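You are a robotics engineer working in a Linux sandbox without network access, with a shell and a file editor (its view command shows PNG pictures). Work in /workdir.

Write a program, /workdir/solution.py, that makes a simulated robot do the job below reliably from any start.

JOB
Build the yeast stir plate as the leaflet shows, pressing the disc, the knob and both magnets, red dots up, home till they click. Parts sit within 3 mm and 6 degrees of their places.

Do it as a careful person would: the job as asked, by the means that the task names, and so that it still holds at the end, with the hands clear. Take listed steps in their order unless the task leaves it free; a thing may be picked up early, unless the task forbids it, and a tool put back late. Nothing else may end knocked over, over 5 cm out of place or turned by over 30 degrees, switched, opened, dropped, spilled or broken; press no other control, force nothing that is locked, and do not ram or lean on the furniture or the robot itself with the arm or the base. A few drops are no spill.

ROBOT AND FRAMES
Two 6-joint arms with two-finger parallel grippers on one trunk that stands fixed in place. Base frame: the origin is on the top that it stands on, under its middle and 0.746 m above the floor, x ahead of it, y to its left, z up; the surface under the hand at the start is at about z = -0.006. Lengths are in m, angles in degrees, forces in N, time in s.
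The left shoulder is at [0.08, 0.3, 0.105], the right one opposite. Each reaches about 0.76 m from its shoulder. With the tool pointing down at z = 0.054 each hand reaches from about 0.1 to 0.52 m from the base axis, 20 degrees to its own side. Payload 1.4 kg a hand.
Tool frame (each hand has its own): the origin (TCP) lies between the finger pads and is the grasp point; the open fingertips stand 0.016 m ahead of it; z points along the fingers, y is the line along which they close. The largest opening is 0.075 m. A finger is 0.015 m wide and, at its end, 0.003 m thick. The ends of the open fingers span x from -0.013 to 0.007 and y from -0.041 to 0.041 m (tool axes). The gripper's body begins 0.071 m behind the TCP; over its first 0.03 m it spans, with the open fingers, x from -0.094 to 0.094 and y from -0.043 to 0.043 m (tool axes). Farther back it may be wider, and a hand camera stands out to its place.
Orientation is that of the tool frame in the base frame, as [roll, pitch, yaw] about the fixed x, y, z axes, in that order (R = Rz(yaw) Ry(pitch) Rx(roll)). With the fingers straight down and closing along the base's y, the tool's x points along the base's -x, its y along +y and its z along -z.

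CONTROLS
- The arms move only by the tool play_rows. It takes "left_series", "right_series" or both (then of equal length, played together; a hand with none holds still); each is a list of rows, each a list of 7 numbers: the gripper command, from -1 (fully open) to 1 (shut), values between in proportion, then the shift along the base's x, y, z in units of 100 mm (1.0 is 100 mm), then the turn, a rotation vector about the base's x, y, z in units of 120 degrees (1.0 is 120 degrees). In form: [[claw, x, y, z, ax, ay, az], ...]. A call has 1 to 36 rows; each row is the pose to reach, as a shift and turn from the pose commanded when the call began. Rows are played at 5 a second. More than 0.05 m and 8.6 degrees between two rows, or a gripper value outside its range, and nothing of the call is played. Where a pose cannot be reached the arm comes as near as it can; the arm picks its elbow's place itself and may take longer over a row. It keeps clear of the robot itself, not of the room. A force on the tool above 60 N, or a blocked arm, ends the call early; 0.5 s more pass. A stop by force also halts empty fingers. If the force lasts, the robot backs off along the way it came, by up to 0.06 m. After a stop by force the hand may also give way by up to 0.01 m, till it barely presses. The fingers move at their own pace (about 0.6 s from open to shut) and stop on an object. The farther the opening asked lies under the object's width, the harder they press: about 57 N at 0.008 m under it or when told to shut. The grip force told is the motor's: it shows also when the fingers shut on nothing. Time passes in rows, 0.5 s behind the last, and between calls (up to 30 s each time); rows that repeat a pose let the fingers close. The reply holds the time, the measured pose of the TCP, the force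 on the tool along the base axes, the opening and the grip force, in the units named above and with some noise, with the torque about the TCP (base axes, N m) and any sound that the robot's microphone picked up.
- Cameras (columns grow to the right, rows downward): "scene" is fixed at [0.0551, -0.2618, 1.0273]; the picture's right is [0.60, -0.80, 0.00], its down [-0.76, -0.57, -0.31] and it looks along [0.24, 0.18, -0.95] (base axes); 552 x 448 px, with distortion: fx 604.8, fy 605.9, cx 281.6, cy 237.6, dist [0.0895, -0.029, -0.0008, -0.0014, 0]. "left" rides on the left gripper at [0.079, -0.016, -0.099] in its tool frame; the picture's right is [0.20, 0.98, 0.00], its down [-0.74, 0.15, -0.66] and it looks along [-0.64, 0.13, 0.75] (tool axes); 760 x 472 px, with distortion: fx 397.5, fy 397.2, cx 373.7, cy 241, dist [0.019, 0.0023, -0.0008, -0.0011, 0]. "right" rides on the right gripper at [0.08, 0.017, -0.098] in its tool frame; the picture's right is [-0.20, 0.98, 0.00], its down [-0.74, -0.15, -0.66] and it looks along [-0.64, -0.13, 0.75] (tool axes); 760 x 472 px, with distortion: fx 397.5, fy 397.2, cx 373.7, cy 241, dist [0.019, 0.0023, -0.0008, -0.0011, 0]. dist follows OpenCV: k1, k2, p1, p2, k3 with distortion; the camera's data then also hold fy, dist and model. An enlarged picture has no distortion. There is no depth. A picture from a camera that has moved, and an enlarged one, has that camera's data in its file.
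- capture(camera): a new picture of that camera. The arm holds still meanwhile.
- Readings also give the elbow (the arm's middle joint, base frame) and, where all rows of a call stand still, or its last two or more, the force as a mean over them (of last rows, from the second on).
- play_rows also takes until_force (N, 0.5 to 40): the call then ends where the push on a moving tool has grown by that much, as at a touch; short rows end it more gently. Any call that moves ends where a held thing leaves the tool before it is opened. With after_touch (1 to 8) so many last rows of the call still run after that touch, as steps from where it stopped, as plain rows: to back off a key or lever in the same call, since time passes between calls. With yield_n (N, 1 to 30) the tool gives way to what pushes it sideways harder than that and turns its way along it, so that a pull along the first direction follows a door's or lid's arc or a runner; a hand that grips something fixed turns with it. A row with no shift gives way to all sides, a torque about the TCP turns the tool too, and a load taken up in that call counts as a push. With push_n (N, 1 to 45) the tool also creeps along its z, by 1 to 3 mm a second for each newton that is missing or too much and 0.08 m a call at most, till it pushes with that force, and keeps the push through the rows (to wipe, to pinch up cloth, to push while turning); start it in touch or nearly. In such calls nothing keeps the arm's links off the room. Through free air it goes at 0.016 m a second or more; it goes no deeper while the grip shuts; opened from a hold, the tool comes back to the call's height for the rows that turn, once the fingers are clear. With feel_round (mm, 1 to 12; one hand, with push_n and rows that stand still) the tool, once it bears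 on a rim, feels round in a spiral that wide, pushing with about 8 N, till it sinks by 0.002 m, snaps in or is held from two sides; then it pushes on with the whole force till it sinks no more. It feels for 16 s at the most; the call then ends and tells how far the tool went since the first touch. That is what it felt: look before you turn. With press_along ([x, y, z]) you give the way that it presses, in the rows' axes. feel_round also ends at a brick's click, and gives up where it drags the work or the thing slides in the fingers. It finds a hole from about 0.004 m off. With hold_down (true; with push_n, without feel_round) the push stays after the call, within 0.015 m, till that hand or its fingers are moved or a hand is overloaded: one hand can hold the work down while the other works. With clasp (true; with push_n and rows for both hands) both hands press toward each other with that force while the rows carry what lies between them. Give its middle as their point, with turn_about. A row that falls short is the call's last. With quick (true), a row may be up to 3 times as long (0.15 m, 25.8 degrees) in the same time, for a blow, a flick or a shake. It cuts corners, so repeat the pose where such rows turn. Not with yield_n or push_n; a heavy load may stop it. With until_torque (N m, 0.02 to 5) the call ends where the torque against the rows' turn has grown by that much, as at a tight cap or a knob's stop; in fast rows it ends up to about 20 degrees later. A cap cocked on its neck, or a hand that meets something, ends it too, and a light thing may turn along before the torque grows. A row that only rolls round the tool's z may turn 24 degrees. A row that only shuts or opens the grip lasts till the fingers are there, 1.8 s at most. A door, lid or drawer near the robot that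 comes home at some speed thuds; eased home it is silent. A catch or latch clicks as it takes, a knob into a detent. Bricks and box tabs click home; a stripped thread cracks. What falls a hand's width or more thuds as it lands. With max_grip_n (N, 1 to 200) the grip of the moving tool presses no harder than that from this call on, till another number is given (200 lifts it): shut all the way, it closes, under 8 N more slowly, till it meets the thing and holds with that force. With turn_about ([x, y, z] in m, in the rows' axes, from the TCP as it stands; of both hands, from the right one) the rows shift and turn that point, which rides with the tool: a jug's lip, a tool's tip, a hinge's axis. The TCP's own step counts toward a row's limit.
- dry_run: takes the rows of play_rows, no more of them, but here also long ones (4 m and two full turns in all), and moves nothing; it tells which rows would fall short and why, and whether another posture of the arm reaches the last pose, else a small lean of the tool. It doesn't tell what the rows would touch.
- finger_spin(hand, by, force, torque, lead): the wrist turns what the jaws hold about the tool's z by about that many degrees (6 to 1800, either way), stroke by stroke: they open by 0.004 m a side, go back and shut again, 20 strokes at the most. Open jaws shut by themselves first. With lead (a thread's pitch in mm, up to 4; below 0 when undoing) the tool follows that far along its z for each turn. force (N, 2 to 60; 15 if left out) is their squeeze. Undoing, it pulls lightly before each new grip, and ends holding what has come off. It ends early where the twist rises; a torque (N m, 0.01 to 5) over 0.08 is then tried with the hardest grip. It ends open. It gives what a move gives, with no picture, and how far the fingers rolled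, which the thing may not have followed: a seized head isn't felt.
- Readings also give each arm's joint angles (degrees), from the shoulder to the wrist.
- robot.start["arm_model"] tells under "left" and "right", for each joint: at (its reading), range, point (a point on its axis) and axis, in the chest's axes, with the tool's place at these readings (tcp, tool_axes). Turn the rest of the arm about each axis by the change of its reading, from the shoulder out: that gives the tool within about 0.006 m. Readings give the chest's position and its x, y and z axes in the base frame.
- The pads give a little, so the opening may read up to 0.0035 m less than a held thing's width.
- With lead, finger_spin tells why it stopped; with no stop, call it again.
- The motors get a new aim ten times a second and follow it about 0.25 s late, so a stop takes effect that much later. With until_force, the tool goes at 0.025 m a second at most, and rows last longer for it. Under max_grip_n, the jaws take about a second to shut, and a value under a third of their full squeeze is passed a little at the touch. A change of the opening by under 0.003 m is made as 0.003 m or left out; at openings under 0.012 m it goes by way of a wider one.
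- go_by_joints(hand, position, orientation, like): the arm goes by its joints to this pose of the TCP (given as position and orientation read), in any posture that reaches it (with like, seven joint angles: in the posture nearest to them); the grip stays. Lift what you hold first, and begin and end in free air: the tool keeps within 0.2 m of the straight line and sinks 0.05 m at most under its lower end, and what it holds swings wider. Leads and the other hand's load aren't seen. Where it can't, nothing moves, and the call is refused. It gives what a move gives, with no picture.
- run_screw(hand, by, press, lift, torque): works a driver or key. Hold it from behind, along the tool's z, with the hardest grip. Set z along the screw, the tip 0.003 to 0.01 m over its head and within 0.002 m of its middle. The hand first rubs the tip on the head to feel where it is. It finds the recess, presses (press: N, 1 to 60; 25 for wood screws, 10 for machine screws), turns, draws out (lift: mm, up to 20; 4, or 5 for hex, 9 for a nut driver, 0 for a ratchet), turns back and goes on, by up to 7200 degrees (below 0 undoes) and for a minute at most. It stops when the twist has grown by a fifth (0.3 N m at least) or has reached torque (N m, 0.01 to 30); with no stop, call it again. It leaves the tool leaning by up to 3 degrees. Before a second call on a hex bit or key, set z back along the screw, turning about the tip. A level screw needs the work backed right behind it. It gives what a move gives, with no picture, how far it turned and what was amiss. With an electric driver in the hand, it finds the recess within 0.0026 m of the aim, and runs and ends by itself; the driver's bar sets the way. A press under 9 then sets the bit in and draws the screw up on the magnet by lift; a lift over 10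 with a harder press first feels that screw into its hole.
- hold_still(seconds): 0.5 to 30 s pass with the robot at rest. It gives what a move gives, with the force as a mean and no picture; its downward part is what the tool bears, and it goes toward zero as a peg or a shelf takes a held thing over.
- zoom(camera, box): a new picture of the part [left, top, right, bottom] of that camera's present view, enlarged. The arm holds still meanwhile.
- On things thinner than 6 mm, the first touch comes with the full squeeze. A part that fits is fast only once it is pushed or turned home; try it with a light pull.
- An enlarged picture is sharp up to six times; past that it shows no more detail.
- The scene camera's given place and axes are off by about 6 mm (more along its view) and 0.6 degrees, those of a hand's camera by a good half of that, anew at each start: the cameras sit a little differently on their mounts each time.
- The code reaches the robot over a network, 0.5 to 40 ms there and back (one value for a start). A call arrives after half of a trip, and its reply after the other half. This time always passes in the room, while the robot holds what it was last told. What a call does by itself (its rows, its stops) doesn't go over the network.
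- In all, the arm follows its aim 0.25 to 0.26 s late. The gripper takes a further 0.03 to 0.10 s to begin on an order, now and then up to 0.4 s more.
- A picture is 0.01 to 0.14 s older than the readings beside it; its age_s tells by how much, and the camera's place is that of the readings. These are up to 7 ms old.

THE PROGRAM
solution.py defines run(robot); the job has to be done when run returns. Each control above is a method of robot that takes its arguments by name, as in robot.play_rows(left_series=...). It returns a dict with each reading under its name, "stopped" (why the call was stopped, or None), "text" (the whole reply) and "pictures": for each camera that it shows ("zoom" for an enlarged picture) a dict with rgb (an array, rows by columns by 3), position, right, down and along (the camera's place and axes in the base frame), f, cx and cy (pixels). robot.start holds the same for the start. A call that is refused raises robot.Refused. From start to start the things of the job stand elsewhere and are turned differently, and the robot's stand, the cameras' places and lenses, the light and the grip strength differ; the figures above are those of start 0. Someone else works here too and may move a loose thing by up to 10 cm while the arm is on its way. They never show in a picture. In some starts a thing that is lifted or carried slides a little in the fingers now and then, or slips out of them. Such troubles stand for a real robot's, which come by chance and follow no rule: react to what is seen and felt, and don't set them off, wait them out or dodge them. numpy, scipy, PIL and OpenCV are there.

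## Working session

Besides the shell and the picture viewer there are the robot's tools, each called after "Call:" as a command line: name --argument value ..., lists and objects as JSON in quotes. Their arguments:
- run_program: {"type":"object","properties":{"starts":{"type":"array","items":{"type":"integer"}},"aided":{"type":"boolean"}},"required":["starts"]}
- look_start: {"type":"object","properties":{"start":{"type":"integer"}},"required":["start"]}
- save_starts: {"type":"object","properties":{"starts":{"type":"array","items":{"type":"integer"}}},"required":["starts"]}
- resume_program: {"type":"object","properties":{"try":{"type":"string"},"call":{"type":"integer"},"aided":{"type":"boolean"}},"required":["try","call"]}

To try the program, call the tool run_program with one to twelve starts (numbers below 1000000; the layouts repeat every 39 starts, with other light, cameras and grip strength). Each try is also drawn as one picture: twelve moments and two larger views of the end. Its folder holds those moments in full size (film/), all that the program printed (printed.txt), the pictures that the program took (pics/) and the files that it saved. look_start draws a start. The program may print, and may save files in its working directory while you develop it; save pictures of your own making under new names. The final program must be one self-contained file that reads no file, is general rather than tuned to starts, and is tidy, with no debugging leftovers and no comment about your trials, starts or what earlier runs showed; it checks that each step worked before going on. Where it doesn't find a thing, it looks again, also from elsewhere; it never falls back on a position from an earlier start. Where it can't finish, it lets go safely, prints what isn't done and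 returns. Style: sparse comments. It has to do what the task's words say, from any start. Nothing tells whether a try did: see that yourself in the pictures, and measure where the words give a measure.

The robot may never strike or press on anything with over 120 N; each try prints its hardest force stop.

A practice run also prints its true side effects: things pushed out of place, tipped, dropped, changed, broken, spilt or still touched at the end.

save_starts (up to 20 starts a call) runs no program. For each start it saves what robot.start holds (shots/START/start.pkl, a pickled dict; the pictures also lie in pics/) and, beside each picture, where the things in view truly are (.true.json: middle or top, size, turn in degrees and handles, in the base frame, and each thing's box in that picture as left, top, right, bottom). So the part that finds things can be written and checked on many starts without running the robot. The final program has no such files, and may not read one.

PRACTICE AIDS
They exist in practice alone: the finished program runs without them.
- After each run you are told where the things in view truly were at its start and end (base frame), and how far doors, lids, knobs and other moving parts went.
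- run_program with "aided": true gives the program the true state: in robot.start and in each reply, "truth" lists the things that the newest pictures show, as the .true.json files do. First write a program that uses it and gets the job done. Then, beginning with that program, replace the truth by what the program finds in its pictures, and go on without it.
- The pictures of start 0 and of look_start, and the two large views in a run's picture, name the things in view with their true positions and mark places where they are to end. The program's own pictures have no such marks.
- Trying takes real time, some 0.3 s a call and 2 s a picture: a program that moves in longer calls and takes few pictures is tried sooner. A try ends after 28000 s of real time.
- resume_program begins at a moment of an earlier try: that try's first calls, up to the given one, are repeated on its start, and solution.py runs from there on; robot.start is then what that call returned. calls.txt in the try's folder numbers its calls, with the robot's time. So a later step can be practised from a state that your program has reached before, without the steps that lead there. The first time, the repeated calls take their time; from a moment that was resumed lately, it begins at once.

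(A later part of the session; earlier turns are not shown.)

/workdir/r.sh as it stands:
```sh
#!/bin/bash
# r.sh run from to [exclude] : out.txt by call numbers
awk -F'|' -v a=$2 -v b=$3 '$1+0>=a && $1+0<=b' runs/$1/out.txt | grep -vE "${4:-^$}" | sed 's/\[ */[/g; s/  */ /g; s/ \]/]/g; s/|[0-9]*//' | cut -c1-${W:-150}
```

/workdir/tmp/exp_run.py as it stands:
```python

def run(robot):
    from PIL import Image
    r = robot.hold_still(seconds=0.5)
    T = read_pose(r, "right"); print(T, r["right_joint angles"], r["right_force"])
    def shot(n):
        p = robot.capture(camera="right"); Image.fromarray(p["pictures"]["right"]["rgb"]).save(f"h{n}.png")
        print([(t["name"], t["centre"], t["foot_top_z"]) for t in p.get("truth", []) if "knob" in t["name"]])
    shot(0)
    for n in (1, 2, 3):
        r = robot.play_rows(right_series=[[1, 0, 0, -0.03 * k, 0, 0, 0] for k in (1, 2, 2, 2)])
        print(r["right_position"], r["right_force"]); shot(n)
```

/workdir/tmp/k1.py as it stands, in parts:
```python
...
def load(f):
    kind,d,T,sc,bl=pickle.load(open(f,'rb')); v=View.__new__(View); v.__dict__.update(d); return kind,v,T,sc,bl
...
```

View /workdir/runs/032_start16/film.png

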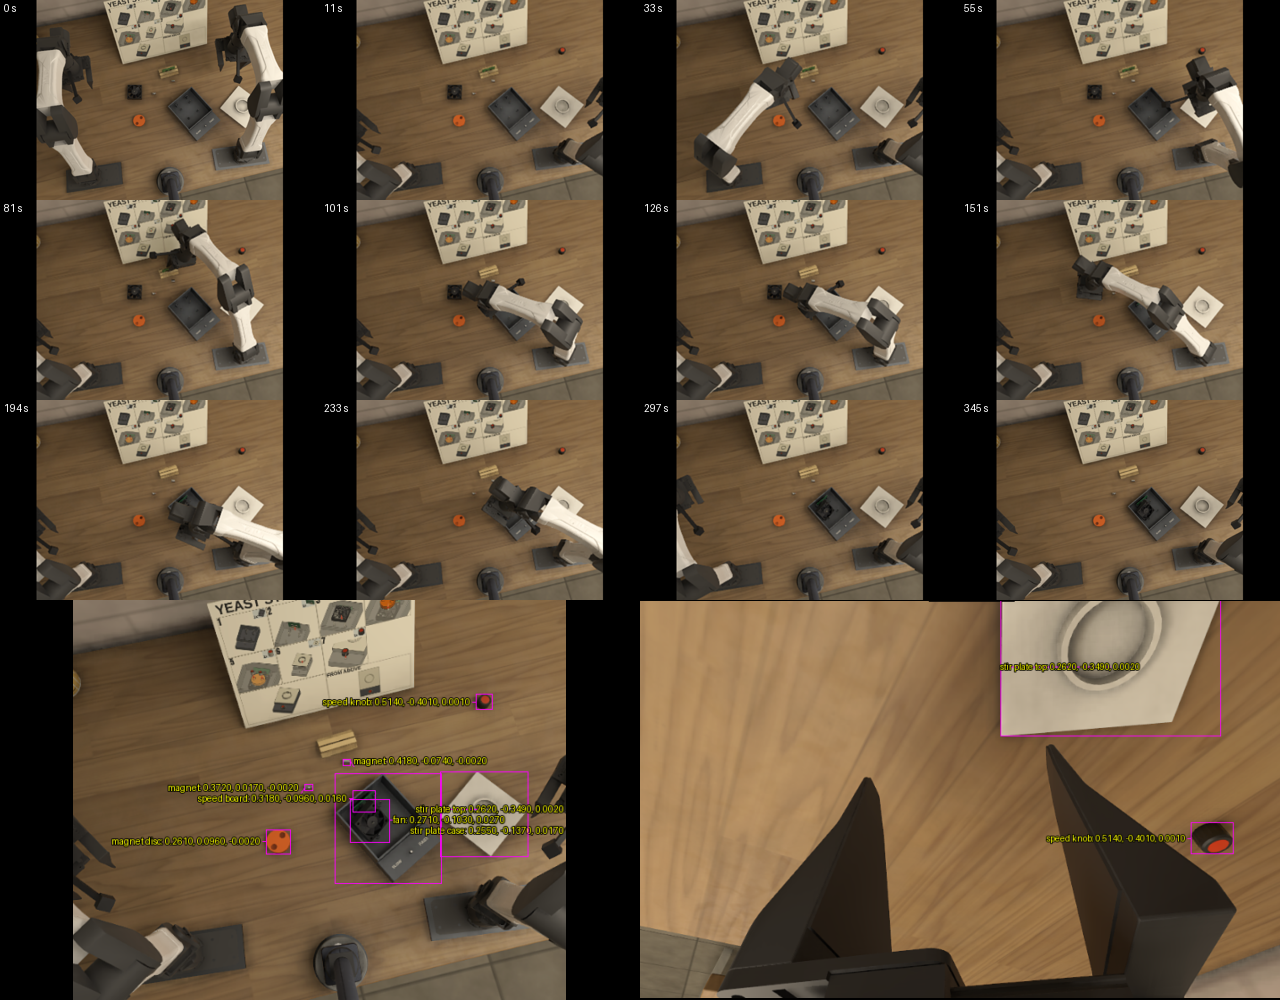

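```bash
cd /workdir && W=330 ./r.sh 032_start16 97 135 "low|magnet f" ; sed -n 118,124p runs/032_start16/calls.txt | cut -c1-300; grep -h "held thing left" runs/0*/out.txt | cut -c1-330; grep -l "held thing left" runs/0*/out.txt
```

```text
97 SEATED board [-0.22 0.02 0.05] [-0.3 0.06 0.35] False
97 TRUTH board(0.2,46.4 z6.8 yaw-180 tilt0)
97 fit f049 board 0.86 n110 0.583
97 FIT fan right 1.618 24.0
99 fit f050 fan 0.96 n263 1.0
99 pick fan [1.87 0.52 0.71] [0. -0. -0.31]
102 fit f051 fan 0.96 n264 1.0
102 pick fan [1.44 0.48 -0.21] [0. -0. -0.29]
116 width 61.7 62.043 [0.05 0.48 0.61]
117 held f052 fan 0.95 n234 [-0.06 -0.12 0.15] [0.17 -0.26 0.04]
120 TEXT ['stopped in row 11 (right hand): the held thing left the tool; the commanded pose is now the measured one']
120 SETBACK the arm was stopped on its way
132 register scene
132 fit f053 case 0.73 n475 1.0
132 fit f054 top 0.96 n310 1.0
132 fit f055 block 0.83 n197 0.0
132 fit f056 disc 0.95 n160 1.0
132 fit f057 knob 0.87 n129 1.0
132 fit f060 fan 0.32 n78 0.778
132 state s=1.036 z=-10.4 case(3,4,0) top(6,4,1) fan:- block@466,-52 board(3,4,-180) disc(0,4,0) knob(7,7,0) magnet(2,6,-1) magnet(3,7,-2)
134 register left
134 fit f061 fan 0.30 n88 0.257
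134 state s=1.036 z=-10.4 case(3,4,0) top(6,4,1) fan:- block@466,-52 board(3,4,-180) disc(0,4,0) knob(7,7,0) magnet(2,6,-1) magnet(3,7,-2)
118 151.2 s play_rows
119 152.3 s play_rows
120 154.9 s play_rows
121 155.8 s play_rows
122 156.8 s play_rows
123 160.5 s play_rows
124 160.5 s zoom
123|166   TEXT ['stopped in row 3 (left hand): the held thing left the tool; the commanded pose is now the measured one']
126|170   TEXT ['stopped in row 7 (left hand): the held thing left the tool; the commanded pose is now the measured one']
143|180   TEXT ['stopped in row 11 (left hand): the held thing left the tool; the commanded pose is now the measured one']
510|591   TEXT ['stopped in row 10 (right hand): the held thing left the tool; the commanded pose is now the measured one']
120|155   TEXT ['stopped in row 11 (right hand): the held thing left the tool; the commanded pose is now the measured one']
runs/024_start10/out.txt
runs/024_start3/out.txt
runs/030_start8/out.txt
runs/032_start14/out.txt
runs/032_start16/out.txt
```

```bash
cd /workdir && cat src/d_fit.py src/i_spot.py
```

```text
# ------------------------------------------------------------ edge fitting

def scaled(T, scale):
    return T @ np.diag([scale, scale, scale, 1])


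def tones(view):
    """The picture on a scale that evens out dark and bright edges, and the size of its grain there."""
    if not hasattr(view, "tones"):
        view.tones = cv2.GaussianBlur(np.log(view.rgb.astype(np.float32) + 25), (0, 0), 0.6)
        slope = np.linalg.norm(view.tones[:, 2:] - view.tones[:, :-2], axis=2) / 2
        view.grain = max(float(np.median(slope)), 0.004)
    return view.tones, view.grain


def visible_edges(view, shape, T, scale, blockers=(), margin=2):
    """Edge samples in sight: places and tangents in the base frame, weights and indices."""
    eye = view.T[:3, 3]
    points, tangents, weights, seen = shape.seen_from(apply(inv(T), eye) / scale)
    points, tangents = apply(T, points * scale), tangents @ T[:3, :3].T
    seen &= view.inside(view.project(points), margin) & ((points - eye) @ view.T[:3, 2] > 0.02)
    seen[seen] = ~hidden(list(blockers), points[seen], eye)
    return points[seen], tangents[seen], weights[seen], np.flatnonzero(seen)


def edge_frames(view, points, tangents):
    uv = view.project(points)
    along = unit(view.project(points + 0.1 * MM * tangents) - uv)
    return uv, along, along[:, ::-1] * [-1, 1]


def edges_across(view, uv, along, across, reach, keep=5):
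    """Offsets (px) and strengths (0 to 1) of the clearest edges on a short line across each sample."""
    image, grain = tones(view)
    t = np.arange(-reach - 2, reach + 3)
    grid = uv[:, None, None] + t[:, None] * across[:, None, None] \
        + np.arange(-3, 3.1, 1.5)[:, None, None] * along[:, None, None]
    strip = cv2.remap(image, grid.reshape(len(uv), -1, 2).astype(np.float32), None, cv2.INTER_LINEAR,
                      borderMode=cv2.BORDER_REPLICATE).reshape(len(uv), 5, len(t), 3)
    profile = strip.mean(1)
    slope = np.linalg.norm(profile[:, 2:] - profile[:, :-2], axis=2) / 2
    slant = np.linalg.norm(strip[:, 3:].mean(1) - strip[:, :2].mean(1), axis=2)[:, 2:-2] / 4.5
    before, here, after = slope[:, :-2], slope[:, 1:-1], slope[:, 2:]
    peak = (here > before) & (here >= after) & (slant < 0.5 * here)
    offsets = t[2:-2] + 0.5 * (after - before) / np.maximum(2 * here - before - after, 1e-9) * peak
    excess = np.maximum(here / grain - 0.8, 0) * peak
    strength = excess / (excess + 1.5) * np.sqrt(np.minimum(3 * here / (here.max(1, keepdims=True) + 1e-9), 1))
    best = np.argsort(-strength, axis=1)[:, :keep]
    return np.take_along_axis(offsets, best, 1), np.take_along_axis(strength, best, 1)


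def nudged(T, scale, step):
    return pose(T[:3, 3] + step[:3], rot(step[3:6]) @ T[:3, :3]), scale * (1 + step[6])


def leeway(shift, turn, size=1e-5, axes=np.eye(3)):
    """Stiffness of a guess that may be off by so many mm and degrees along the axes, and by a share in size."""
    K = np.zeros((7, 7))
    K[:3, :3] = axes @ np.diag((np.ones(3) * shift * MM) ** -2.0) @ axes.T
    K[3:6, 3:6] = axes @ np.diag((np.ones(3) * turn * DEG) ** -2.0) @ axes.T
    K[6, 6] = size ** -2.0
    return K


class Fit:
    """Pose and size of a shape, the share and the number of its edges found, and how sure each unknown is."""

    def __init__(self, T, scale, score=0.0, count=0.0, information=None):
        self.T, self.scale, self.score, self.count = T, scale, score, count
        self.information = np.zeros((7, 7)) if information is None else information


def edge_equations(view, shape, T, scale, blockers, reach):
    points, tangents, weights, _ = visible_edges(view, shape, T, scale, blockers)
    if len(points) < 4:
        return None
    per_mm = view.focal[0] * MM / np.median(np.linalg.norm(points - view.T[:3, 3], axis=1))
    reach_px = int(np.clip(reach * per_mm, 3, 40))
    uv, along, across = edge_frames(view, points, tangents)
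    offsets, strengths = edges_across(view, uv, along, across, reach_px)
    pull = np.stack([((view.project(points + 1e-5 * e) - uv) * across).sum(1) / 1e-5 for e in np.eye(3)], 1)
    arm = points - T[:3, 3]
    J = np.column_stack([pull, np.cross(arm, pull), (arm * pull).sum(1)])
    noise = np.full(len(uv), np.hypot(0.55, 0.16 * per_mm))
    return J, offsets, strengths, weights, noise, np.full(len(uv), reach_px)


def fit_shape(views, shape, T, scale, stiffness, blockers=(), reaches=(3, 1.5, 1), anchor=None):
    """Moves a shape till its edges lie on those of the pictures; the anchor pose holds it with that stiffness."""
    anchor, scale0, result = T if anchor is None else anchor, scale, Fit(T, scale)
    for reach in reaches:
        equations = [e for e in (edge_equations(v, shape, T, scale, blockers, reach) for v in views) if e]
        if not equations:
            return Fit(T, scale)
        J, offsets, strengths, weights, noise, reach_px = map(np.concatenate, zip(*equations))
        drift = np.concatenate([*gap(anchor, T), [scale / scale0 - 1]])
        step = np.zeros(7)
        for shrink in np.geomspace(0.5, 0.15, 8):
            sigma = np.maximum(shrink * reach_px, noise)
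            misfit = offsets - (J @ step)[:, None]
            belief = strengths * np.exp(-0.5 * (misfit / sigma[:, None]) ** 2)
            total = belief.sum(1)
            aim = (belief * offsets).sum(1) / (total + 1e-9)
            trust = weights * total / (total + 0.25) / (2 * sigma) ** 2
            information = J.T @ (J * trust[:, None])
            step = np.linalg.solve(information + stiffness, J.T @ (trust * aim) - stiffness @ drift)
        misfit = (offsets - (J @ step)[:, None]) / (1.5 * noise[:, None])
        found = (np.minimum(2 * strengths, 1) * np.exp(-0.5 * misfit ** 2)).max(1) @ weights
        T, scale = nudged(T, scale, step)
        result = Fit(T, scale, found / weights.sum(), found, information)
    return result


def edge_maps(view, shrink):
    """For eight directions, how clearly an edge runs so near each pixel of the shrunk picture."""
    shrink = max(round(2 * shrink) / 2, 1)
    cache = view.__dict__.setdefault("maps", {})
    if shrink not in cache:
        image = cv2.resize(tones(view)[0], None, fx=1 / shrink, fy=1 / shrink, interpolation=cv2.INTER_AREA)
        gx, gy = cv2.Scharr(image, -1, 1, 0) / 32, cv2.Scharr(image, -1, 0, 1) / 32
        xx, yy, xy = (gx * gx).sum(2), (gy * gy).sum(2), (gx * gy).sum(2)
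        slope, heading = np.sqrt(xx + yy), np.arctan2(2 * xy, xx - yy) / 2
        excess = np.maximum(slope / max(np.median(slope), 0.006) - 1.2, 0)
        clear = excess / (excess + 2.5) * (slope / (cv2.dilate(slope, np.ones((3, 3))) + 1e-9))
        maps = np.stack([cv2.GaussianBlur(cv2.dilate(clear * np.cos(heading - k * np.pi / 8) ** 12, np.ones((3, 3))),
                                          (0, 0), 0.8) for k in range(8)])
        maps -= 0.5 * maps.mean(0)
        maps[:, [0, -1]] = maps[:, :, [0, -1]] = 0.1
        cache[shrink] = maps
    return cache[shrink], shrink


def search_shape(view, shape, poses, scale, shifts, grid, blockers=(), best=4):
    """The best of the poses, each tried at all the shifts; grid is their spacing in m."""
    found = []
    for T in poses:
        points, tangents, weights, _ = visible_edges(view, shape, T, scale, blockers, margin=-30)
        if len(points) < 12:
            continue
        pick = np.linspace(0, len(points) - 1, min(len(points), 170)).astype(int)
        points, tangents, weights = points[pick], tangents[pick], weights[pick]
        maps, shrink = edge_maps(view, 0.5 * grid * view.focal[0] / norm(T[:3, 3] - view.T[:3, 3]))
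        across = edge_frames(view, points, tangents)[2]
        heading = np.round(np.arctan2(across[:, 1], across[:, 0]) * 8 / np.pi).astype(int) % 8
        local = apply(inv(view.T), points) + (shifts @ view.T[:3, :3])[:, None]
        uv = np.clip((view.pixels(local.astype(np.float32)) + 0.5) / shrink, 0, np.array(maps.shape[:0:-1]) - 1)
        scores = maps[heading, uv[..., 1].astype(int), uv[..., 0].astype(int)] @ weights / weights.sum()
        for _ in range(best):
            k = scores.argmax()
            found.append((scores[k], shifted(T, shifts[k])))
            scores[np.linalg.norm(shifts - shifts[k], axis=1) < 1.6 * grid] = -1
    found.sort(key=lambda entry: -entry[0])
    return [T for _, T in found[:best]]


def level_shifts(radius, grid, heights=(0.0,)):
    g = np.arange(-np.ceil(radius / grid), np.ceil(radius / grid) + 1) * grid
    shifts = np.stack(np.meshgrid(g, g, heights), -1).reshape(-1, 3)
    return shifts[np.linalg.norm(shifts[:, :2], axis=1) <= radius + grid / 2]


# ----------------------------------------------------- spotting the things

def stitched(tiles):
    """Joins enlarged pictures of one camera into one."""
    f = float(np.mean([tile["f"] for tile in tiles]))
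    spans = np.array([(np.array([(0, 0), tile["rgb"].shape[1::-1]]) - (tile["cx"], tile["cy"])) * f / tile["f"]
                      for tile in tiles])
    origin = spans[:, 0].min(0)
    size = tuple(int(v) for v in spans[:, 1].max(0) - origin)
    total = np.zeros((size[1], size[0], 4), np.float32)
    for tile, span in zip(tiles, spans):
        k = f / tile["f"]
        weight = np.minimum.outer(*(np.minimum(np.arange(n) + 1, n - np.arange(n)) for n in tile["rgb"].shape[:2]))
        layer = (np.dstack([tile["rgb"], np.ones_like(weight)]) * weight[..., None]).astype(np.float32)
        total += cv2.warpAffine(layer, np.column_stack([k * np.eye(2), span[0] - origin + (k - 1) / 2]), size)
    rgb = total[..., :3] / np.maximum(total[..., 3:], 1e-3)
    return {**tiles[0], "rgb": rgb.round(), "f": f, "cx": -origin[0], "cy": -origin[1]}


def log_colours(rgb):
    """Red and blue against green, and lightness."""
    tone = np.log(rgb.astype(np.float32) + 8)
    return np.stack([tone[..., 0] - tone[..., 1], tone[..., 2] - tone[..., 1], tone.mean(-1)], -1)


def ramp(x, zero, one):
    return np.clip((x - zero) / (one - zero), 0, 1).astype(np.float32)


def sample(image, uv):
    return cv2.remap(image, uv.astype(np.float32), None, cv2.INTER_LINEAR)


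def table_grid(step, z):
    x, y = np.meshgrid(np.arange(0.02, 0.9, step), np.arange(-0.7, 0.7, step), indexing="ij")
    return np.stack([x, y, np.full_like(x, z)], -1)


class Palette:
    """What paper and the table's wood look like in one camera."""

    def __init__(self):
        self.paper, self.wood, self.paper_seen = np.array([0.06, -0.11]), None, 2000

    def learn(self, view, mask, leaflet, table):
        colours = log_colours(view.rgb)
        printed = 1 - open_mask(view, [leaflet])
        paper = colours[cv2.erode(mask & printed, np.ones((25, 25))) > 0]
        if len(paper) > self.paper_seen:
            self.paper_seen = len(paper)
            self.paper = np.median(paper[paper[:, 2] >= np.median(paper[:, 2]), :2], axis=0)
        points = table_grid(0.01, table)[5:50, 25:-25]
        uv = view.project(points)
        bare = (sample(mask & (1 - printed), uv) > 0) & ((points - view.T[:3, 3]) @ view.T[:3, 2] > 0.05)
        if bare.sum() > 150:
            wood = sample(colours, uv)[bare]
            warmth = wood[:, 0] - wood[:, 1]
            self.wood = np.median(wood[warmth >= np.percentile(warmth, 35)], axis=0)

    def cues(self, view):
        """How much each pixel looks like each of the kit's colours, from 0 to 1."""
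        colours = log_colours(cv2.GaussianBlur(view.rgb, (0, 0), 1))
        wood = np.array([*(self.paper + [0.22, -0.35]), np.median(colours[..., 2])]) if self.wood is None else self.wood
        tint, wood_tint = colours[..., :2] - self.paper.astype(np.float32), wood[:2] - self.paper
        red, blue, light = tint[..., 0], tint[..., 1], colours[..., 2] - wood[2]
        green = ramp(red, -0.03, -0.15) * ramp(blue, -0.1, -0.22)
        grey = ramp(tint @ wood_tint / max(wood_tint @ wood_tint, 0.03), 0.72, 0.42) * (1 - green)
        return {"green": green, "grey": grey, "slate": grey * ramp(light, 0.5, 0.3), "white": grey * ramp(light, -0.1, 0.2),
                "black": ramp(light, -0.25, -0.55) * (1 - green), "red": ramp(red + 0.4 * blue, 0.4, 0.6),
                "orange": ramp(red - wood_tint[0], 0.08, 0.18) * ramp(red - blue, 0.55, 0.75),
                "redness": red + 0.4 * blue}


def blobs(view, cue, mask, z, core, ring, fill=1.0, most=3):
    """Places at the height z where a colour fills a disc and keeps out of a ring round it; radii in mm."""
    step = np.clip(core / 5, 2, 8)
    points = table_grid(step * MM, z)
    uv, rays = view.project(points), points - view.T[:3, 3]
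    valid = sample(mask, uv) * (rays @ view.T[:3, 2] > 0.05) * (unit(rays)[..., 2] < -0.2).astype(np.float32)
    shown = sample(cv2.blur(cue, (3, 3)), uv) * valid
    reach = int(ring[1] / step) + 1
    radius = step * np.hypot(*np.mgrid[-reach:reach + 1, -reach:reach + 1])
    disc, band = (kernel / kernel.sum() for kernel in (radius <= core, (radius >= ring[0]) & (radius <= ring[1])))
    inside = cv2.filter2D(shown, -1, disc) / np.maximum(cv2.filter2D(valid, -1, disc), 0.7) / fill
    around = cv2.filter2D(1.5 * shown / fill + 0.5 * (1 - valid), -1, band)
    score = cv2.GaussianBlur(inside - around, (0, 0), 0.4 * core / step)
    found = []
    while len(found) < most and score.max() > 0.15:
        peak = np.unravel_index(score.argmax(), score.shape)
        found.append((float(score[peak]), points[peak]))
        score[np.linalg.norm(points - points[peak], axis=2) < ring[0] * MM] = 0
    return found


def sight(view, shape, guess, scale, spread, blockers, radius=None, turns=None):
    """Searches round a guessed pose with that covariance and fits the shape there."""
    ray = guess[:3, 3] - view.T[:3, 3]
    across = unit(np.cross(ray, view.T[:3, 1]))
    axes = np.column_stack([across, np.cross(unit(ray), across), unit(ray)])
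    doubts = np.sqrt(np.diag(axes.T @ spread[:3, :3] @ axes))
    size = np.ptp(shape.corners, axis=0).max()
    radius = radius or float(np.clip(3 * doubts[:2].max(), 5 * MM, 60 * MM))
    grid = max(radius / 9, 1.5 * MM, size / 40 if turns is not None else 0)
    depth_step = 2.5 * norm(ray) * grid / size
    depths = min(int(2 * min(doubts[2], np.sqrt(spread[2, 2]) / max(-axes[2, 2], 0.3)) / depth_step + 0.5), 3)
    shifts = level_shifts(radius, grid, np.arange(-depths, depths + 1) * depth_step) @ axes.T
    if turns is None:
        turn_step = 3 * grid / size
        count = min(int(2.5 * np.sqrt(spread[5, 5]) / turn_step + 0.5), 5)
        turns = np.arange(-count, count + 1) * turn_step
    poses = [pose(guess[:3, 3], rot(EZ * turn) @ guess[:3, :3]) for turn in turns]
    stiffness = leeway(1000, 180)
    stiffness[:6, :6] += np.linalg.inv(spread) / 2
    best = Fit(guess, scale)
    for k, start in enumerate([guess] + search_shape(view, shape, poses, scale, shifts, grid, blockers)):
        reaches = (1.5 * grid / MM, grid / MM, 1.5, 1) if grid > 2 * MM else (2.5, 1.5, 1)
        fit = fit_shape([view], shape, start, scale, stiffness, blockers, reaches, guess)
        if fit.score > best.score + 0.015 * (k > 0) and fit.count > 0.7 * best.count:
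            best = fit
    return best


def painted_share(view, cue, shape, points, fit, blockers):
    """How many of these points of the shape, where they are in sight, have that colour."""
    points = points[~hidden(shape.solids, points, apply(inv(fit.T), view.T[:3, 3]) / fit.scale)]
    points = apply(fit.T, points * fit.scale)
    uv = view.project(points)
    uv = uv[view.inside(uv) & ~hidden(list(blockers), points, view.T[:3, 3])]
    return float(sample(cue, uv[None]).mean()) if len(uv) > 2 else 0.0


def magnet_looks(view, T, scale, uv):
    """For each pixel, whether a magnet there mirrors the room (not the table) and whether it shows its dot."""
    back = inv(T)
    eye, up = apply(back, view.T[:3, 3]) / scale, back[:3, 2]
    rays = unit(view.local_rays(uv) @ (back @ view.T)[:3, :3].T)
    a, b = (rays[..., :2] ** 2).sum(-1) + 1e-12, rays[..., :2] @ eye[:2]
    root = b * b - a * (eye[:2] @ eye[:2] - MAGNET_RADIUS ** 2)
    hit = eye + rays * ((-b - np.sqrt(np.maximum(root, 0))) / a)[..., None]
    normal = unit(hit * [1, 1, 0])
    mirrored = (rays - 2 * (rays * normal).sum(-1, keepdims=True) * normal) @ up
    grey = (root > 0) * (np.abs(hit[..., 2] - MAGNET_HEIGHT / 2) < 7.2 * MM) * np.maximum(ramp(mirrored, -0.15, 0.15), 0.3)
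    end = MAGNET_HEIGHT * (eye[2] > 0)
    on_end = np.linalg.norm(eye[:2] + rays[..., :2] * ((end - eye[2]) / (rays[..., 2:] + 1e-12)), axis=-1)
    dot = (on_end < DOT_RADIUS) & (eye[2] > MAGNET_HEIGHT)
    if abs(up[2]) > 0.7:
        grey = np.maximum(grey, (on_end < MAGNET_RADIUS) & ~dot)
    return np.stack([grey, dot], -1).astype(np.float32)


def match_magnet(view, cues, mask, poses, scale, radius, weights=(1, 2)):
    """Matches each pose near its place; returns scores, and the rays to where the magnet's middle is seen."""
    middles = [apply(T, EZ * scale * MAGNET_HEIGHT / 2) for T in poses]
    cell = max(radius / 50, 0.25 * MM)
    pitch = view.focal[0] * cell / ((middles[0] - view.T[:3, 3]) @ view.T[:3, 2])
    inner, outer = int(13 * MM / cell), int((13 * MM + radius) / cell)
    centre = view.project(middles[0])
    patch, area = (pitch * np.mgrid[-n:n + 1, -n:n + 1][::-1].transpose(1, 2, 0) for n in (inner, outer))
    valid = sample(mask, centre + area).astype(np.float32)
    redness = sample(cues["redness"], centre + area) * valid
    peak = max(float(cv2.blur(redness, (5, 5)).max()), 0.55)
    level = (peak + min(float(np.percentile(redness, 85)), peak - 0.2)) / 2
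    red = ramp(redness, level - 0.06, level + 0.06)
    seen = np.dstack([sample(cues["grey"], centre + area) * (1 - red), red])
    weight = valid[..., None] * np.float32(weights)
    window = np.dstack([np.linalg.norm(patch, axis=2) <= pitch * inner] * 2).astype(np.float32)
    present = cv2.matchTemplate(seen * seen * weight, window, cv2.TM_CCORR)
    results = []
    for T, middle in zip(poses, middles):
        looks = cv2.GaussianBlur(magnet_looks(view, T, scale, view.project(middle) + patch), (0, 0), 0.8)
        shared = cv2.matchTemplate(seen * weight, looks, cv2.TM_CCORR)
        expected = cv2.matchTemplate(weight, looks * looks, cv2.TM_CCORR)
        score = cv2.GaussianBlur(2 * shared / (expected + present + 6 * (MM / cell) ** 2), (0, 0), 0.7)
        _, top, _, (u, v) = cv2.minMaxLoc(score)
        near = np.maximum(score - 0.97 * top, 0) * (np.hypot(*(np.indices(score.shape) - np.array([v, u])[:, None, None])) < 6)
        v, u = ndimage.center_of_mass(near) if near.sum() > 0 else (v, u)
        uv = centre + pitch * (np.array([u, v]) - outer + inner)
        results.append((top, unit(view.T[:3, :3] @ view.local_rays(uv))))
    return results
```

```bash
cd /workdir && sed -n 1,250p src/c_shapes.py; cat src/f_room.py
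```

```text
# ------------------------------------------------------------------ shapes

def hull_planes(corners, grow=0.0):
    planes = np.unique(ConvexHull(corners).equations.round(7), axis=0)
    planes[:, -1] -= grow
    return planes


def hidden(solids, points, eye):
    """Which of the points lie behind one of the convex solids, as seen from the eye."""
    if not solids:
        return np.zeros(len(points), bool)
    planes = np.concatenate(solids)
    first = np.cumsum([0] + [len(s) for s in solids[:-1]])
    height = points @ planes[:, :3].T + planes[:, 3]
    rise = (eye - points) @ planes[:, :3].T
    t = -height / np.where(np.abs(rise) < 1e-12, 1e-12, rise)
    enter = np.maximum.reduceat(np.where(rise <= -1e-12, t, 0), first, axis=1)
    leave = np.minimum.reduceat(np.where(rise > -1e-12, t, 1), first, axis=1)
    return (np.maximum(enter, 0) < np.minimum(leave, 1)).any(1)


def moved_solids(T, solids, scale=1.0):
    back = np.diag([1, 1, 1, scale]) @ inv(T)
    return [planes @ back for planes in solids]


class Shape:
    """Edges and convex solids of a thing; built in mm at its nominal size, kept in m."""

    def __init__(self, step):
        self.step = step
        self.samples = np.zeros((0, 9))
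        self.solids = []
        self.corners = np.zeros((0, 3))
        self.paint = np.zeros((0, 3))

    def _add(self, points, tangents, weight, radius=0.0, flare=0.0):
        rows = np.zeros((len(points), 9))
        rows[:, :3], rows[:, 3:6] = points * MM, unit(tangents)
        rows[:, 6], rows[:, 7], rows[:, 8] = weight, radius * MM, flare
        self.samples = np.vstack([self.samples, rows])

    def _spread(self, length, step):
        n = max(int(round(length / (step or self.step))), 1)
        return (np.arange(n) + 0.5) / n

    def line(self, a, b, weight=1.0, step=None):
        a, b = np.array(a, float), np.array(b, float)
        self._add(a + self._spread(norm(b - a), step)[:, None] * (b - a), b - a, weight)

    def path(self, corners, z, weight=1.0, step=None, closed=True):
        for a, b in zip(corners, corners[1:] + corners[:closed]):
            self.line((*a, z), (*b, z), weight, step)

    def uprights(self, corners, z0, z1, weight=1.0, step=None):
        for corner in corners:
            self.line((*corner, z0), (*corner, z1), weight, step)

    def ring(self, x, y, z, radius, weight=1.0, step=None):
        a = 2 * np.pi * self._spread(2 * np.pi * radius, step)
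        self._add(np.c_[x + radius * np.cos(a), y + radius * np.sin(a), z + 0 * a],
                  np.c_[-np.sin(a), np.cos(a), 0 * a], weight)

    def solid(self, corners):
        corners = np.array(corners, float) * MM
        self.solids.append(hull_planes(corners, -0.1 * MM))
        self.corners = np.vstack([self.corners, corners])

    def prism(self, corners, z0, z1):
        self.solid([(*c, z) for c in corners for z in (z0, z1)])

    def cone(self, x, y, z0, z1, r0, r1, weight=1.0, step=None):
        """An upright round solid with its two outlines, which depend on the view."""
        a = np.arange(16) * np.pi / 8
        self.solid([(x + r * np.cos(b), y + r * np.sin(b), z) for b in a for r, z in ((r0, z0), (r1, z1))])
        t = self._spread(z1 - z0, step)
        for side in (-1, 1) if weight else ():
            self._add(np.c_[x + 0 * t, y + 0 * t, z0 + t * (z1 - z0)], EZ, weight,
                      side * (r0 + t * (r1 - r0)), side * (r1 - r0) / (z1 - z0))

    def painted(self, xs, ys, zs):
        """Marks points just off the skin where the thing has its own colour."""
        self.paint = np.vstack([self.paint, np.array(list(itertools.product(xs, ys, zs))) * MM])

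    def joined(self, others):
        """This shape with others on it, each given with its pose."""
        whole = copy.copy(self)
        for other, T in others:
            rows = other.samples.copy()
            rows[:, :3], rows[:, 3:6] = apply(T, rows[:, :3]), rows[:, 3:6] @ T[:3, :3].T
            whole.samples = np.vstack([whole.samples, rows])
            whole.solids = whole.solids + moved_solids(T, other.solids)
            whole.corners = np.vstack([whole.corners, apply(T, other.corners)])
        return whole

    def seen_from(self, eye):
        """Points, tangents and weights of the edge samples, and which of them face the eye."""
        points, tangents = self.samples[:, :3], self.samples[:, 3:6]
        radius, flare = self.samples[:, 7:8], self.samples[:, 8:9]
        level = (eye - points) * [1, 1, 0]
        reach = np.linalg.norm(level, axis=1, keepdims=True) + 1e-9
        lean = (np.abs(radius) + np.sign(radius) * flare * (eye[2] - points[:, 2:])) / reach
        outward = np.sign(radius) * lean * level / reach
        outward += np.sqrt(np.maximum(1 - lean ** 2, 0)) * np.cross(EZ, level / reach)
        points, tangents = points + radius * outward, unit(tangents + flare * outward)
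        seen = (np.abs(lean[:, 0]) < 0.9) & ~hidden(self.solids, points, eye)
        seen &= np.abs((unit(eye - points) * tangents).sum(1)) < 0.97
        return points, tangents, self.samples[:, 6], seen


def oblong(x0, x1, y0, y1):
    return [(x0, y0), (x1, y0), (x1, y1), (x0, y1)]


def square(half):
    return oblong(-half, half, -half, half)


def case_shape():
    out, inner, rim, floor, front, console = 64, 60.3, 49.5, 6, 114, 29
    s = Shape(4)
    s.prism(oblong(-out, out, -front, out), 0, floor)
    s.prism(oblong(-out, out, -front, -inner), 0, console)
    for a in (-1, 1):
        s.prism(oblong(a * inner, a * out, -out, out), 0, rim)
        s.prism(oblong(-out, out, a * inner, a * out), 0, rim)
        guide = oblong(a * 23, a * 32, 42.1, 52.1)
        s.prism(guide, 0, 25.8)
        s.path(guide + oblong(a * 23, a * 29, 50, 44.2), 25.8, step=2)
        s.uprights(guide, floor, 25.8, step=3)
    s.path(square(out), rim)
    s.path(square(inner), rim)
    s.path(square(inner), floor, 0.5, 6)
    s.uprights(square(inner), floor, rim, 0.5, 6)
    s.path(oblong(-out, out, -front, out), 0, 0.5)
    s.path([(-out, -out), (-out, -front), (out, -front), (out, -out)], console)
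    s.uprights([(-out, out), (out, out)], 0, rim)
    s.uprights([(-out, -out), (out, -out)], console, rim)
    s.uprights([(-out, -front), (out, -front)], 0, console)
    for x, y in square(24):  # the fan's pins
        s.cone(x, y, 0, 9.7, 4.9, 4.9, 0)
        s.ring(x, y, 9.7, 4.9, 0.5, 3)
        s.ring(x, y, floor, 4.9, 0.5, 3)
        s.cone(x, y, 9.7, 30.1, 1.95, 1.95, step=2.5)
        s.cone(x, y, 30.1, 33, 1.95, 0.7, step=1.5)
    s.cone(0, -92.1, console, 40.5, 2.9, 2.9, step=1.5)  # the knob's shaft
    s.cone(0, -92.1, 40.5, 42, 2.9, 1.9, step=1)
    s.ring(0, -92.1, 42, 1.9, step=1)
    s.ring(0, -92.1, console, 2.9, step=1.5)
    s.painted((-50, -12, 12, 50), (-106, -75, -40, 0, 35), (floor + 1, console + 1))
    return s


def fan_shape():
    half, top, hub = 30, 18, 17.5
    s = Shape(2)
    s.prism(square(half), 0, top)
    s.path(square(half), top)
    s.path(square(half), 0, 0.6)
    s.uprights(square(half), 0, top)
    for x, y in square(24):
        s.ring(x, y, top, 2.7, step=1.2)
    s.ring(0, 0, top, 28.2, 0.7, 3)
    s.cone(0, 0, 0, hub, 12.8, 12.8, 0)
    s.ring(0, 0, hub, 12.8, 0.4, 3)
    s.cone(0, 0, hub, 21.8, 2.5, 2.5, step=1)
    s.cone(0, 0, 21.8, 23.5, 2.5, 1.5, step=1)
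    s.ring(0, 0, 23.5, 1.5, step=1)
    s.painted((-27, -9, 9, 27), (-27, -9, 9, 27), (top,))
    return s


def disc_shape():
    radius, top = 24, 12
    s = Shape(2)
    s.cone(0, 0, 0, top, radius, radius)
    s.ring(0, 0, 0, radius, 0.7)
    s.ring(0, 0, top, radius)
    for a in (-1, 1):
        s.ring(a * 14.5, 0, top, 6.25, step=1.2)
    s.painted((-6, 0, 6), (-18, -9, 0, 9, 18), (top,))
    return s


def top_shape():
    half, under, face, top, ring = 64, 6.5, 8.8, 20, 28.9
    s = Shape(3)
    s.prism(square(half), under, face)
    s.path(square(half), face)
    s.path(square(half), under, 0.4, 6)
    s.cone(0, 0, face, top, ring, ring, 0.5)
    s.ring(0, 0, top, ring)
    s.ring(0, 0, top, 24.8)
    s.ring(0, 0, face, ring, 0.5)
    s.prism(square(59.5), 0, under)
    s.painted((-55, -35, 35, 55), (-55, -20, 20, 55), (face,))
    return s


def knob_shape():
    shoulder, top = 16.9, 19
    s = Shape(1.5)
    s.cone(0, 0, 0, shoulder, 13.9, 13.55)
    s.cone(0, 0, shoulder, top, 13.55, 12, 0)
    for z, radius in ((0, 13.9), (shoulder, 13.55), (top, 12)):
        s.ring(0, 0, z, radius, 0.5)
    s.ring(0, 0, 19.35, 9, step=1)
    s.painted((-5, 0, 5), (-5, 0, 5), (top,))
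    return s


MAGNET_RADIUS, MAGNET_HEIGHT, DOT_RADIUS = 6 * MM, 15 * MM, 4.5 * MM


def magnet_shape():
    s = Shape(1)
    s.cone(0, 0, 0.55, 14.4, 6, 6)
    s.cone(0, 0, 0, 15, 5.5, 5.5, 0)
    for z, radius in ((0, 5.5), (0.55, 6), (14.4, 6), (15, 5.5)):
        s.ring(0, 0, z, radius, 0.5)
    s.ring(0, 0, 15, DOT_RADIUS / MM, step=0.5)
    s.painted((-2, 0, 2), (-2, 0, 2), (15,))
    return s


def board_shape():
    sheet, top = oblong(-28.1, 28.1, -0.9, 0.9), 35.9
    s = Shape(1.5)
    s.prism(sheet, 0, top)
    s.uprights(sheet, 0, top)
    for z in (0, top):
        s.path(sheet, z)
    for a in (-1, 1):
        chip = oblong(a * 4.3, a * 13.8, -2.9, 2.9)
        s.prism(chip, 9.5, 19.4)
        s.uprights(chip, 9.5, 19.4, 0.5)
        s.path(chip, 19.4, 0.5)
    s.painted((-24, -12, 0, 12, 24), (-0.9, 0.9), (24, 30, 35))
    return s


def block_shape():
    plate, foot, top = oblong(-40, 40, -22, 22), 5.8, 16
    s = Shape(3)
    s.prism(plate, 0, foot)
    s.path(plate, 0, 0.5)
    s.path(plate, foot)


# --------------------------------------------------------------- clearance

ROOMY = 30 * MM
FINGER_SECTIONS = np.array([(16.4, -6, 2.5), (10, -13, 4), (-2, -25, 7), (-17, -42, 16), (-24, -50, 20), (-40, -88, 27)])


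def box_corners(x0, x1, y0, y1, z0, z1):
    return np.array([(x, y, z) for x in (x0, x1) for y in (y0, y1) for z in (z0, z1)], float)


def post_corners(x, y, radius, top):
    a = np.arange(10) * np.pi / 5
    return np.array([(x + radius * np.cos(b), y + radius * np.sin(b), z) for b in a for z in (-0.02, top)])


def finger_balls():
    """Balls (x, y, z, radius) over one finger's skin, with y from its inner face."""
    balls = []
    for z in (16.4, 13.5, 10.5, 7.5, 4.5, 1.5, -2, -5.5, -9, -13, -17, -21, -25, -30, -35, -40):
        back, thick = (np.interp(-z, -FINGER_SECTIONS[:, 0], FINGER_SECTIONS[:, k]) for k in (1, 2))
        radius = (16.4 - z) / 20
        for x in np.linspace(back, 7, 5):
            balls.append((x, thick * (0.5 if x == back else 1), z, radius))
        balls += [(back, 0, z, radius), (7, 0, z, radius)]
    return np.array(balls) * MM


FINGER_BALLS = finger_balls()
PALM_BALLS = np.array([(x, y, -58, 22) for x in (-74, -42, -10) for y in (-30, 0, 30)]
                      + [(-44, 0, z, 36) for z in (-95, -130)]) * MM


def hand_balls(hand, opening):
    """Balls that cover the gripper and its camera, in the tool's frame."""
    finger = FINGER_BALLS + [0, opening / 2, 0, 0]
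    side = 18 if hand == "right" else -18
    camera = [(87, side, -107, 19)] + [(x, side / 2, -116, 13) for x in (5, 25, 45, 65)]
    return np.vstack([finger, finger * [1, -1, 1, 1], PALM_BALLS, np.array(camera) * MM])


def link_balls(hand, q):
    """Balls that cover the upper arm (the first six), the forearm and the wrist, in the base frame."""
    _, (_, shoulder, elbow, knuckle, wrist, _), axes = chain(hand, q)
    crook = elbow + 0.06 * rot(-axes[2] * (np.pi / 2 - FOREARM_BEND)) @ unit(knuckle - elbow)
    balls = [(*(shoulder + t * (elbow - shoulder)), 0.042) for t in np.linspace(0, 1, 6)]
    balls += [(*(crook + t * (knuckle - crook)), 0.045) for t in np.linspace(0, 1, 6)]
    return np.array(balls + [(*wrist, 0.04), (*(wrist - 0.05 * axes[4]), 0.04)])


def moved_balls(T, balls):
    return np.column_stack([apply(T, balls[:, :3]), balls[:, 3]])


def hand_hulls(T, opening):
    """Corners of convex pieces round the fingers and the palm, to tell what they hide."""
    hulls = [box_corners(-90, 9, -50, 50, -90, -42) * MM]
    for a in (-1, 1):
        for sections in (FINGER_SECTIONS[:3], FINGER_SECTIONS[2:5], FINGER_SECTIONS[4:]):
            hulls.append([(x * MM, a * (opening / 2 + y * MM), z * MM) for z, back, thick in sections
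                          for x, y in ((back, 0), (7, 0), (7, thick), (back / 2, thick))])
        hulls.append(box_corners(-0.088, 0.008, a * opening / 2, a * (opening / 2 + 0.03), -0.075, -0.04))
    return [apply(T, corners) for corners in hulls]


def arm_hulls(hand, q, opening):
    """Corners of convex pieces round a whole arm."""
    T = chain(hand, q)[0]
    links, gripper = link_balls(hand, q), moved_balls(T, hand_balls(hand, opening))
    spikes = np.vstack([np.eye(3), -np.eye(3), unit(box_corners(-1, 1, -1, 1, -1, 1))]) * 1.15
    groups = [links[[0, 5]], links[[5, 6]], links[[6, 11]], links[11:], gripper[-7:-5], gripper[-5:]]
    return [(g[:, None, :3] + g[:, None, 3:] * spikes).reshape(-1, 3) for g in groups] \
        + [np.vstack([gripper[:-16, :3], apply(T, box_corners(-0.092, 0.008, -0.065, 0.065, -0.08, -0.04))])]


class Obstacle:
    """Convex solids to keep a margin from."""

    def __init__(self, corners, margin, solids=None):
        self.solids = solids or [hull_planes(corners)]
        self.planes = np.concatenate(self.solids)
        self.first = np.cumsum([0] + [len(s) for s in self.solids[:-1]])
        self.corners, self.margin = corners, margin
        self.middle, self.half = (corners.max(0) + corners.min(0)) / 2, np.ptp(corners, axis=0) / 2

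    def clearance(self, balls, least=ROOMY):
        near = balls[(np.abs(balls[:, :3] - self.middle) - self.half).max(1) - balls[:, 3] < least + self.margin]
        if not len(near):
            return least
        heights = np.maximum.reduceat(near[:, :3] @ self.planes[:, :3].T + self.planes[:, 3], self.first, axis=1)
        return min(float((heights.min(1) - near[:, 3]).min()) - self.margin, least)


def clearance(obstacles, balls, least=ROOMY):
    for obstacle in obstacles:
        least = obstacle.clearance(balls, least)
    return least


def stand_obstacles(T):
    """The arms' feet and the camera's pole."""
    pieces = [(post_corners(0, 0, 0.053, 0.06), 5), (post_corners(0, 0, 0.04, 0.6), 10)]
    for x, y, _ in ARM_BASE.values():
        plates = [box_corners(x - a, x + a, y - b, y + b, -0.02, z) for a, b, z in ((0.045, 0.11, 0), (0.036, 0.1, 0.012))]
        pieces += [(np.vstack(plates), 1), (post_corners(x, y, 0.05, 0.15), 15)]
    return [Obstacle(apply(T, corners), margin * MM) for corners, margin in pieces]
```

```bash
cd /workdir && cat > tmp/sl.py <<'E'
import glob,re,collections
n=collections.Counter()
for f in sorted(glob.glob('runs/0[23]*/out.txt')):
    prev=''
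    for l in open(f):
        if ' held f' in l and 'width' not in prev:
            k=l.split()[3]; v=[float(x) for x in re.findall(r'-?\d+\.\d*',l)]
            n[k]+=1
            if max(map(abs,v[1:4]))>1.5 or max(map(abs,v[4:]))>2.5: print(f[5:-8],l.strip()[:110])
        prev=l
print(n)
E
python tmp/sl.py; ls runs/032_start16/pics | tail -40 | tr '\n' ' '; cat exp.sh; cat src/x_exp.py | head -30; python - <<'E'
import json,glob
f=sorted(glob.glob('/workdir/shots/0/**/*.true.json',recursive=True))[0]
print(json.dumps(json.load(open(f)))[:900])
E
```

```text
024_start10 155|202   held f064 fan 0.59 n147 [ 0.14  0.06 -6.94] [ 0.39  0.61 -0.03]
024_start3 153|199   held f059 fan 0.95 n230 [ 0.01 -0.05 -4.3 ] [-0.06 -3.89 -0.21]
030_start18 51|90   held f046 case 0.75 n228 [-0.27  0.34 -1.34] [-0.22  3.46 -0.02]
032_start10 144|173   held f060 fan 0.97 n184 [ 0.22  0.05 -1.92] [-0.15 -4.28 -0.08]
Counter({'magnet': 217, 'board': 118, 'fan': 90, 'disc': 90, 'top': 78, 'knob': 55, 'case': 5})
299_right.json 299_right.png 302_right.json 302_right.png 306_zoom.json 306_zoom.png 307_zoom.json 307_zoom.png 308_zoom.json 308_zoom.png 309_zoom.json 309_zoom.png 310_zoom.json 310_zoom.png 311_zoom.json 311_zoom.png 312_zoom.json 312_zoom.png 313_zoom.json 313_zoom.png 314_zoom.json 314_zoom.png 315_zoom.json 315_zoom.png 316_zoom.json 316_zoom.png 317_zoom.json 317_zoom.png 318_zoom.json 318_zoom.png 319_zoom.json 319_zoom.png 320_zoom.json 320_zoom.png 321_zoom.json 321_zoom.png 322_zoom.json 322_zoom.png 323_zoom.json 323_zoom.png #!/bin/bash
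cat src/[a-w]_*.py ${1:-tmp/exp_run.py} src/x_dev.py > solution.py; python -m py_compile solution.py
import pickle
LOG=[]
class A:
    def __init__(s,robot,hand):
        s.r=robot;s.h=hand;s.last=robot.start;s.claw=-1
        s.cmd=s.T()
    def T(s):
        return pose(s.last[s.h+'_position'],Rotation.from_euler('xyz',s.last[s.h+'_orientation'],degrees=True).as_matrix())
    def q(s): return joints_from_reading(s.h,s.last[s.h+'_joint angles'])
    def rows(s,Ts,claw=None,**kw):
        if claw is not None: s.claw=claw
        rows=[]
        for T in Ts:
            d,w=gap(s.cmd,T); rows.append([s.claw,*map(float,d*10),*map(float,w/(120*DEG))])
        r=s.r.play_rows(**{s.h+'_series':rows},**kw)
        s.last=r; s.cmd=Ts[-1]
        LOG.append(('move',s.h,s.cmd,{k:v for k,v in r.items() if k!='pictures'}))
        if r['stopped']: print('STOP',r['stopped'])
        return r
    def line(s,T,step=0.03,ang=7,hold=1,**kw):
        d,w=gap(s.cmd,T); n=int(max(norm(d)/step,norm(w)/(ang*DEG)))+1
        Ts=[blend(s.cmd,T,(i+1)/n) for i in range(n)]+[T]*hold
        for i in range(0,len(Ts),36): r=s.rows(Ts[i:i+36],**kw)
        return r
    def err(s):
        d,w=gap(s.cmd,s.T()); return np.round(d*1000,1),np.round(w/DEG,1)
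    def pic(s,tag,cam=None,box=None):
        cam=cam or s.h
        r=s.r.capture(camera=cam) if box is None else s.r.zoom(camera=cam,box=box)
        p=list(r['pictures'].values())[0]
{"time_s": 0.0, "things": [{"name": "stir plate case", "centre": [0.297, -0.174, 0.019], "size": [0.124, 0.172, 0.048], "yaw": -79.0, "tilt": 0, "foot_top_z": [-0.006, 0.043]}, {"name": "speed board", "centre": [0.218, 0.037, 0.018], "size": [0.054, 0.006, 0.035], "yaw": -109.0, "tilt": 0, "foot_top_z": [0.0, 0.035]}, {"name": "fan", "centre": [0.259, -0.06, 0.006], "size": [0.058, 0.058, 0.023], "yaw": -34.0, "tilt": 0, "foot_top_z": [-0.006, 0.017]}, {"name": "stir plate top", "centre": [0.401, -0.325, 0.004], "size": [0.124, 0.124, 0.019], "yaw": -22.0, "tilt": 0, "foot_top_z": [-0.006, 0.014]}, {"name": "magnet disc", "centre": [0.35, 0.171, 0.0], "size": [0.047, 0.047, 0.012], "yaw": 162.0, "tilt": 0, "foot_top_z": [-0.006, 0.006], "box": [72, -3, 118, 3]}, {"name": "magnet", "centre": [0.419, -0.136, 0.0], "size": [0.012, 0.011, 0.015], "yaw": 3.0, "tilt": 90, "foot_top_z": [-0.006
```

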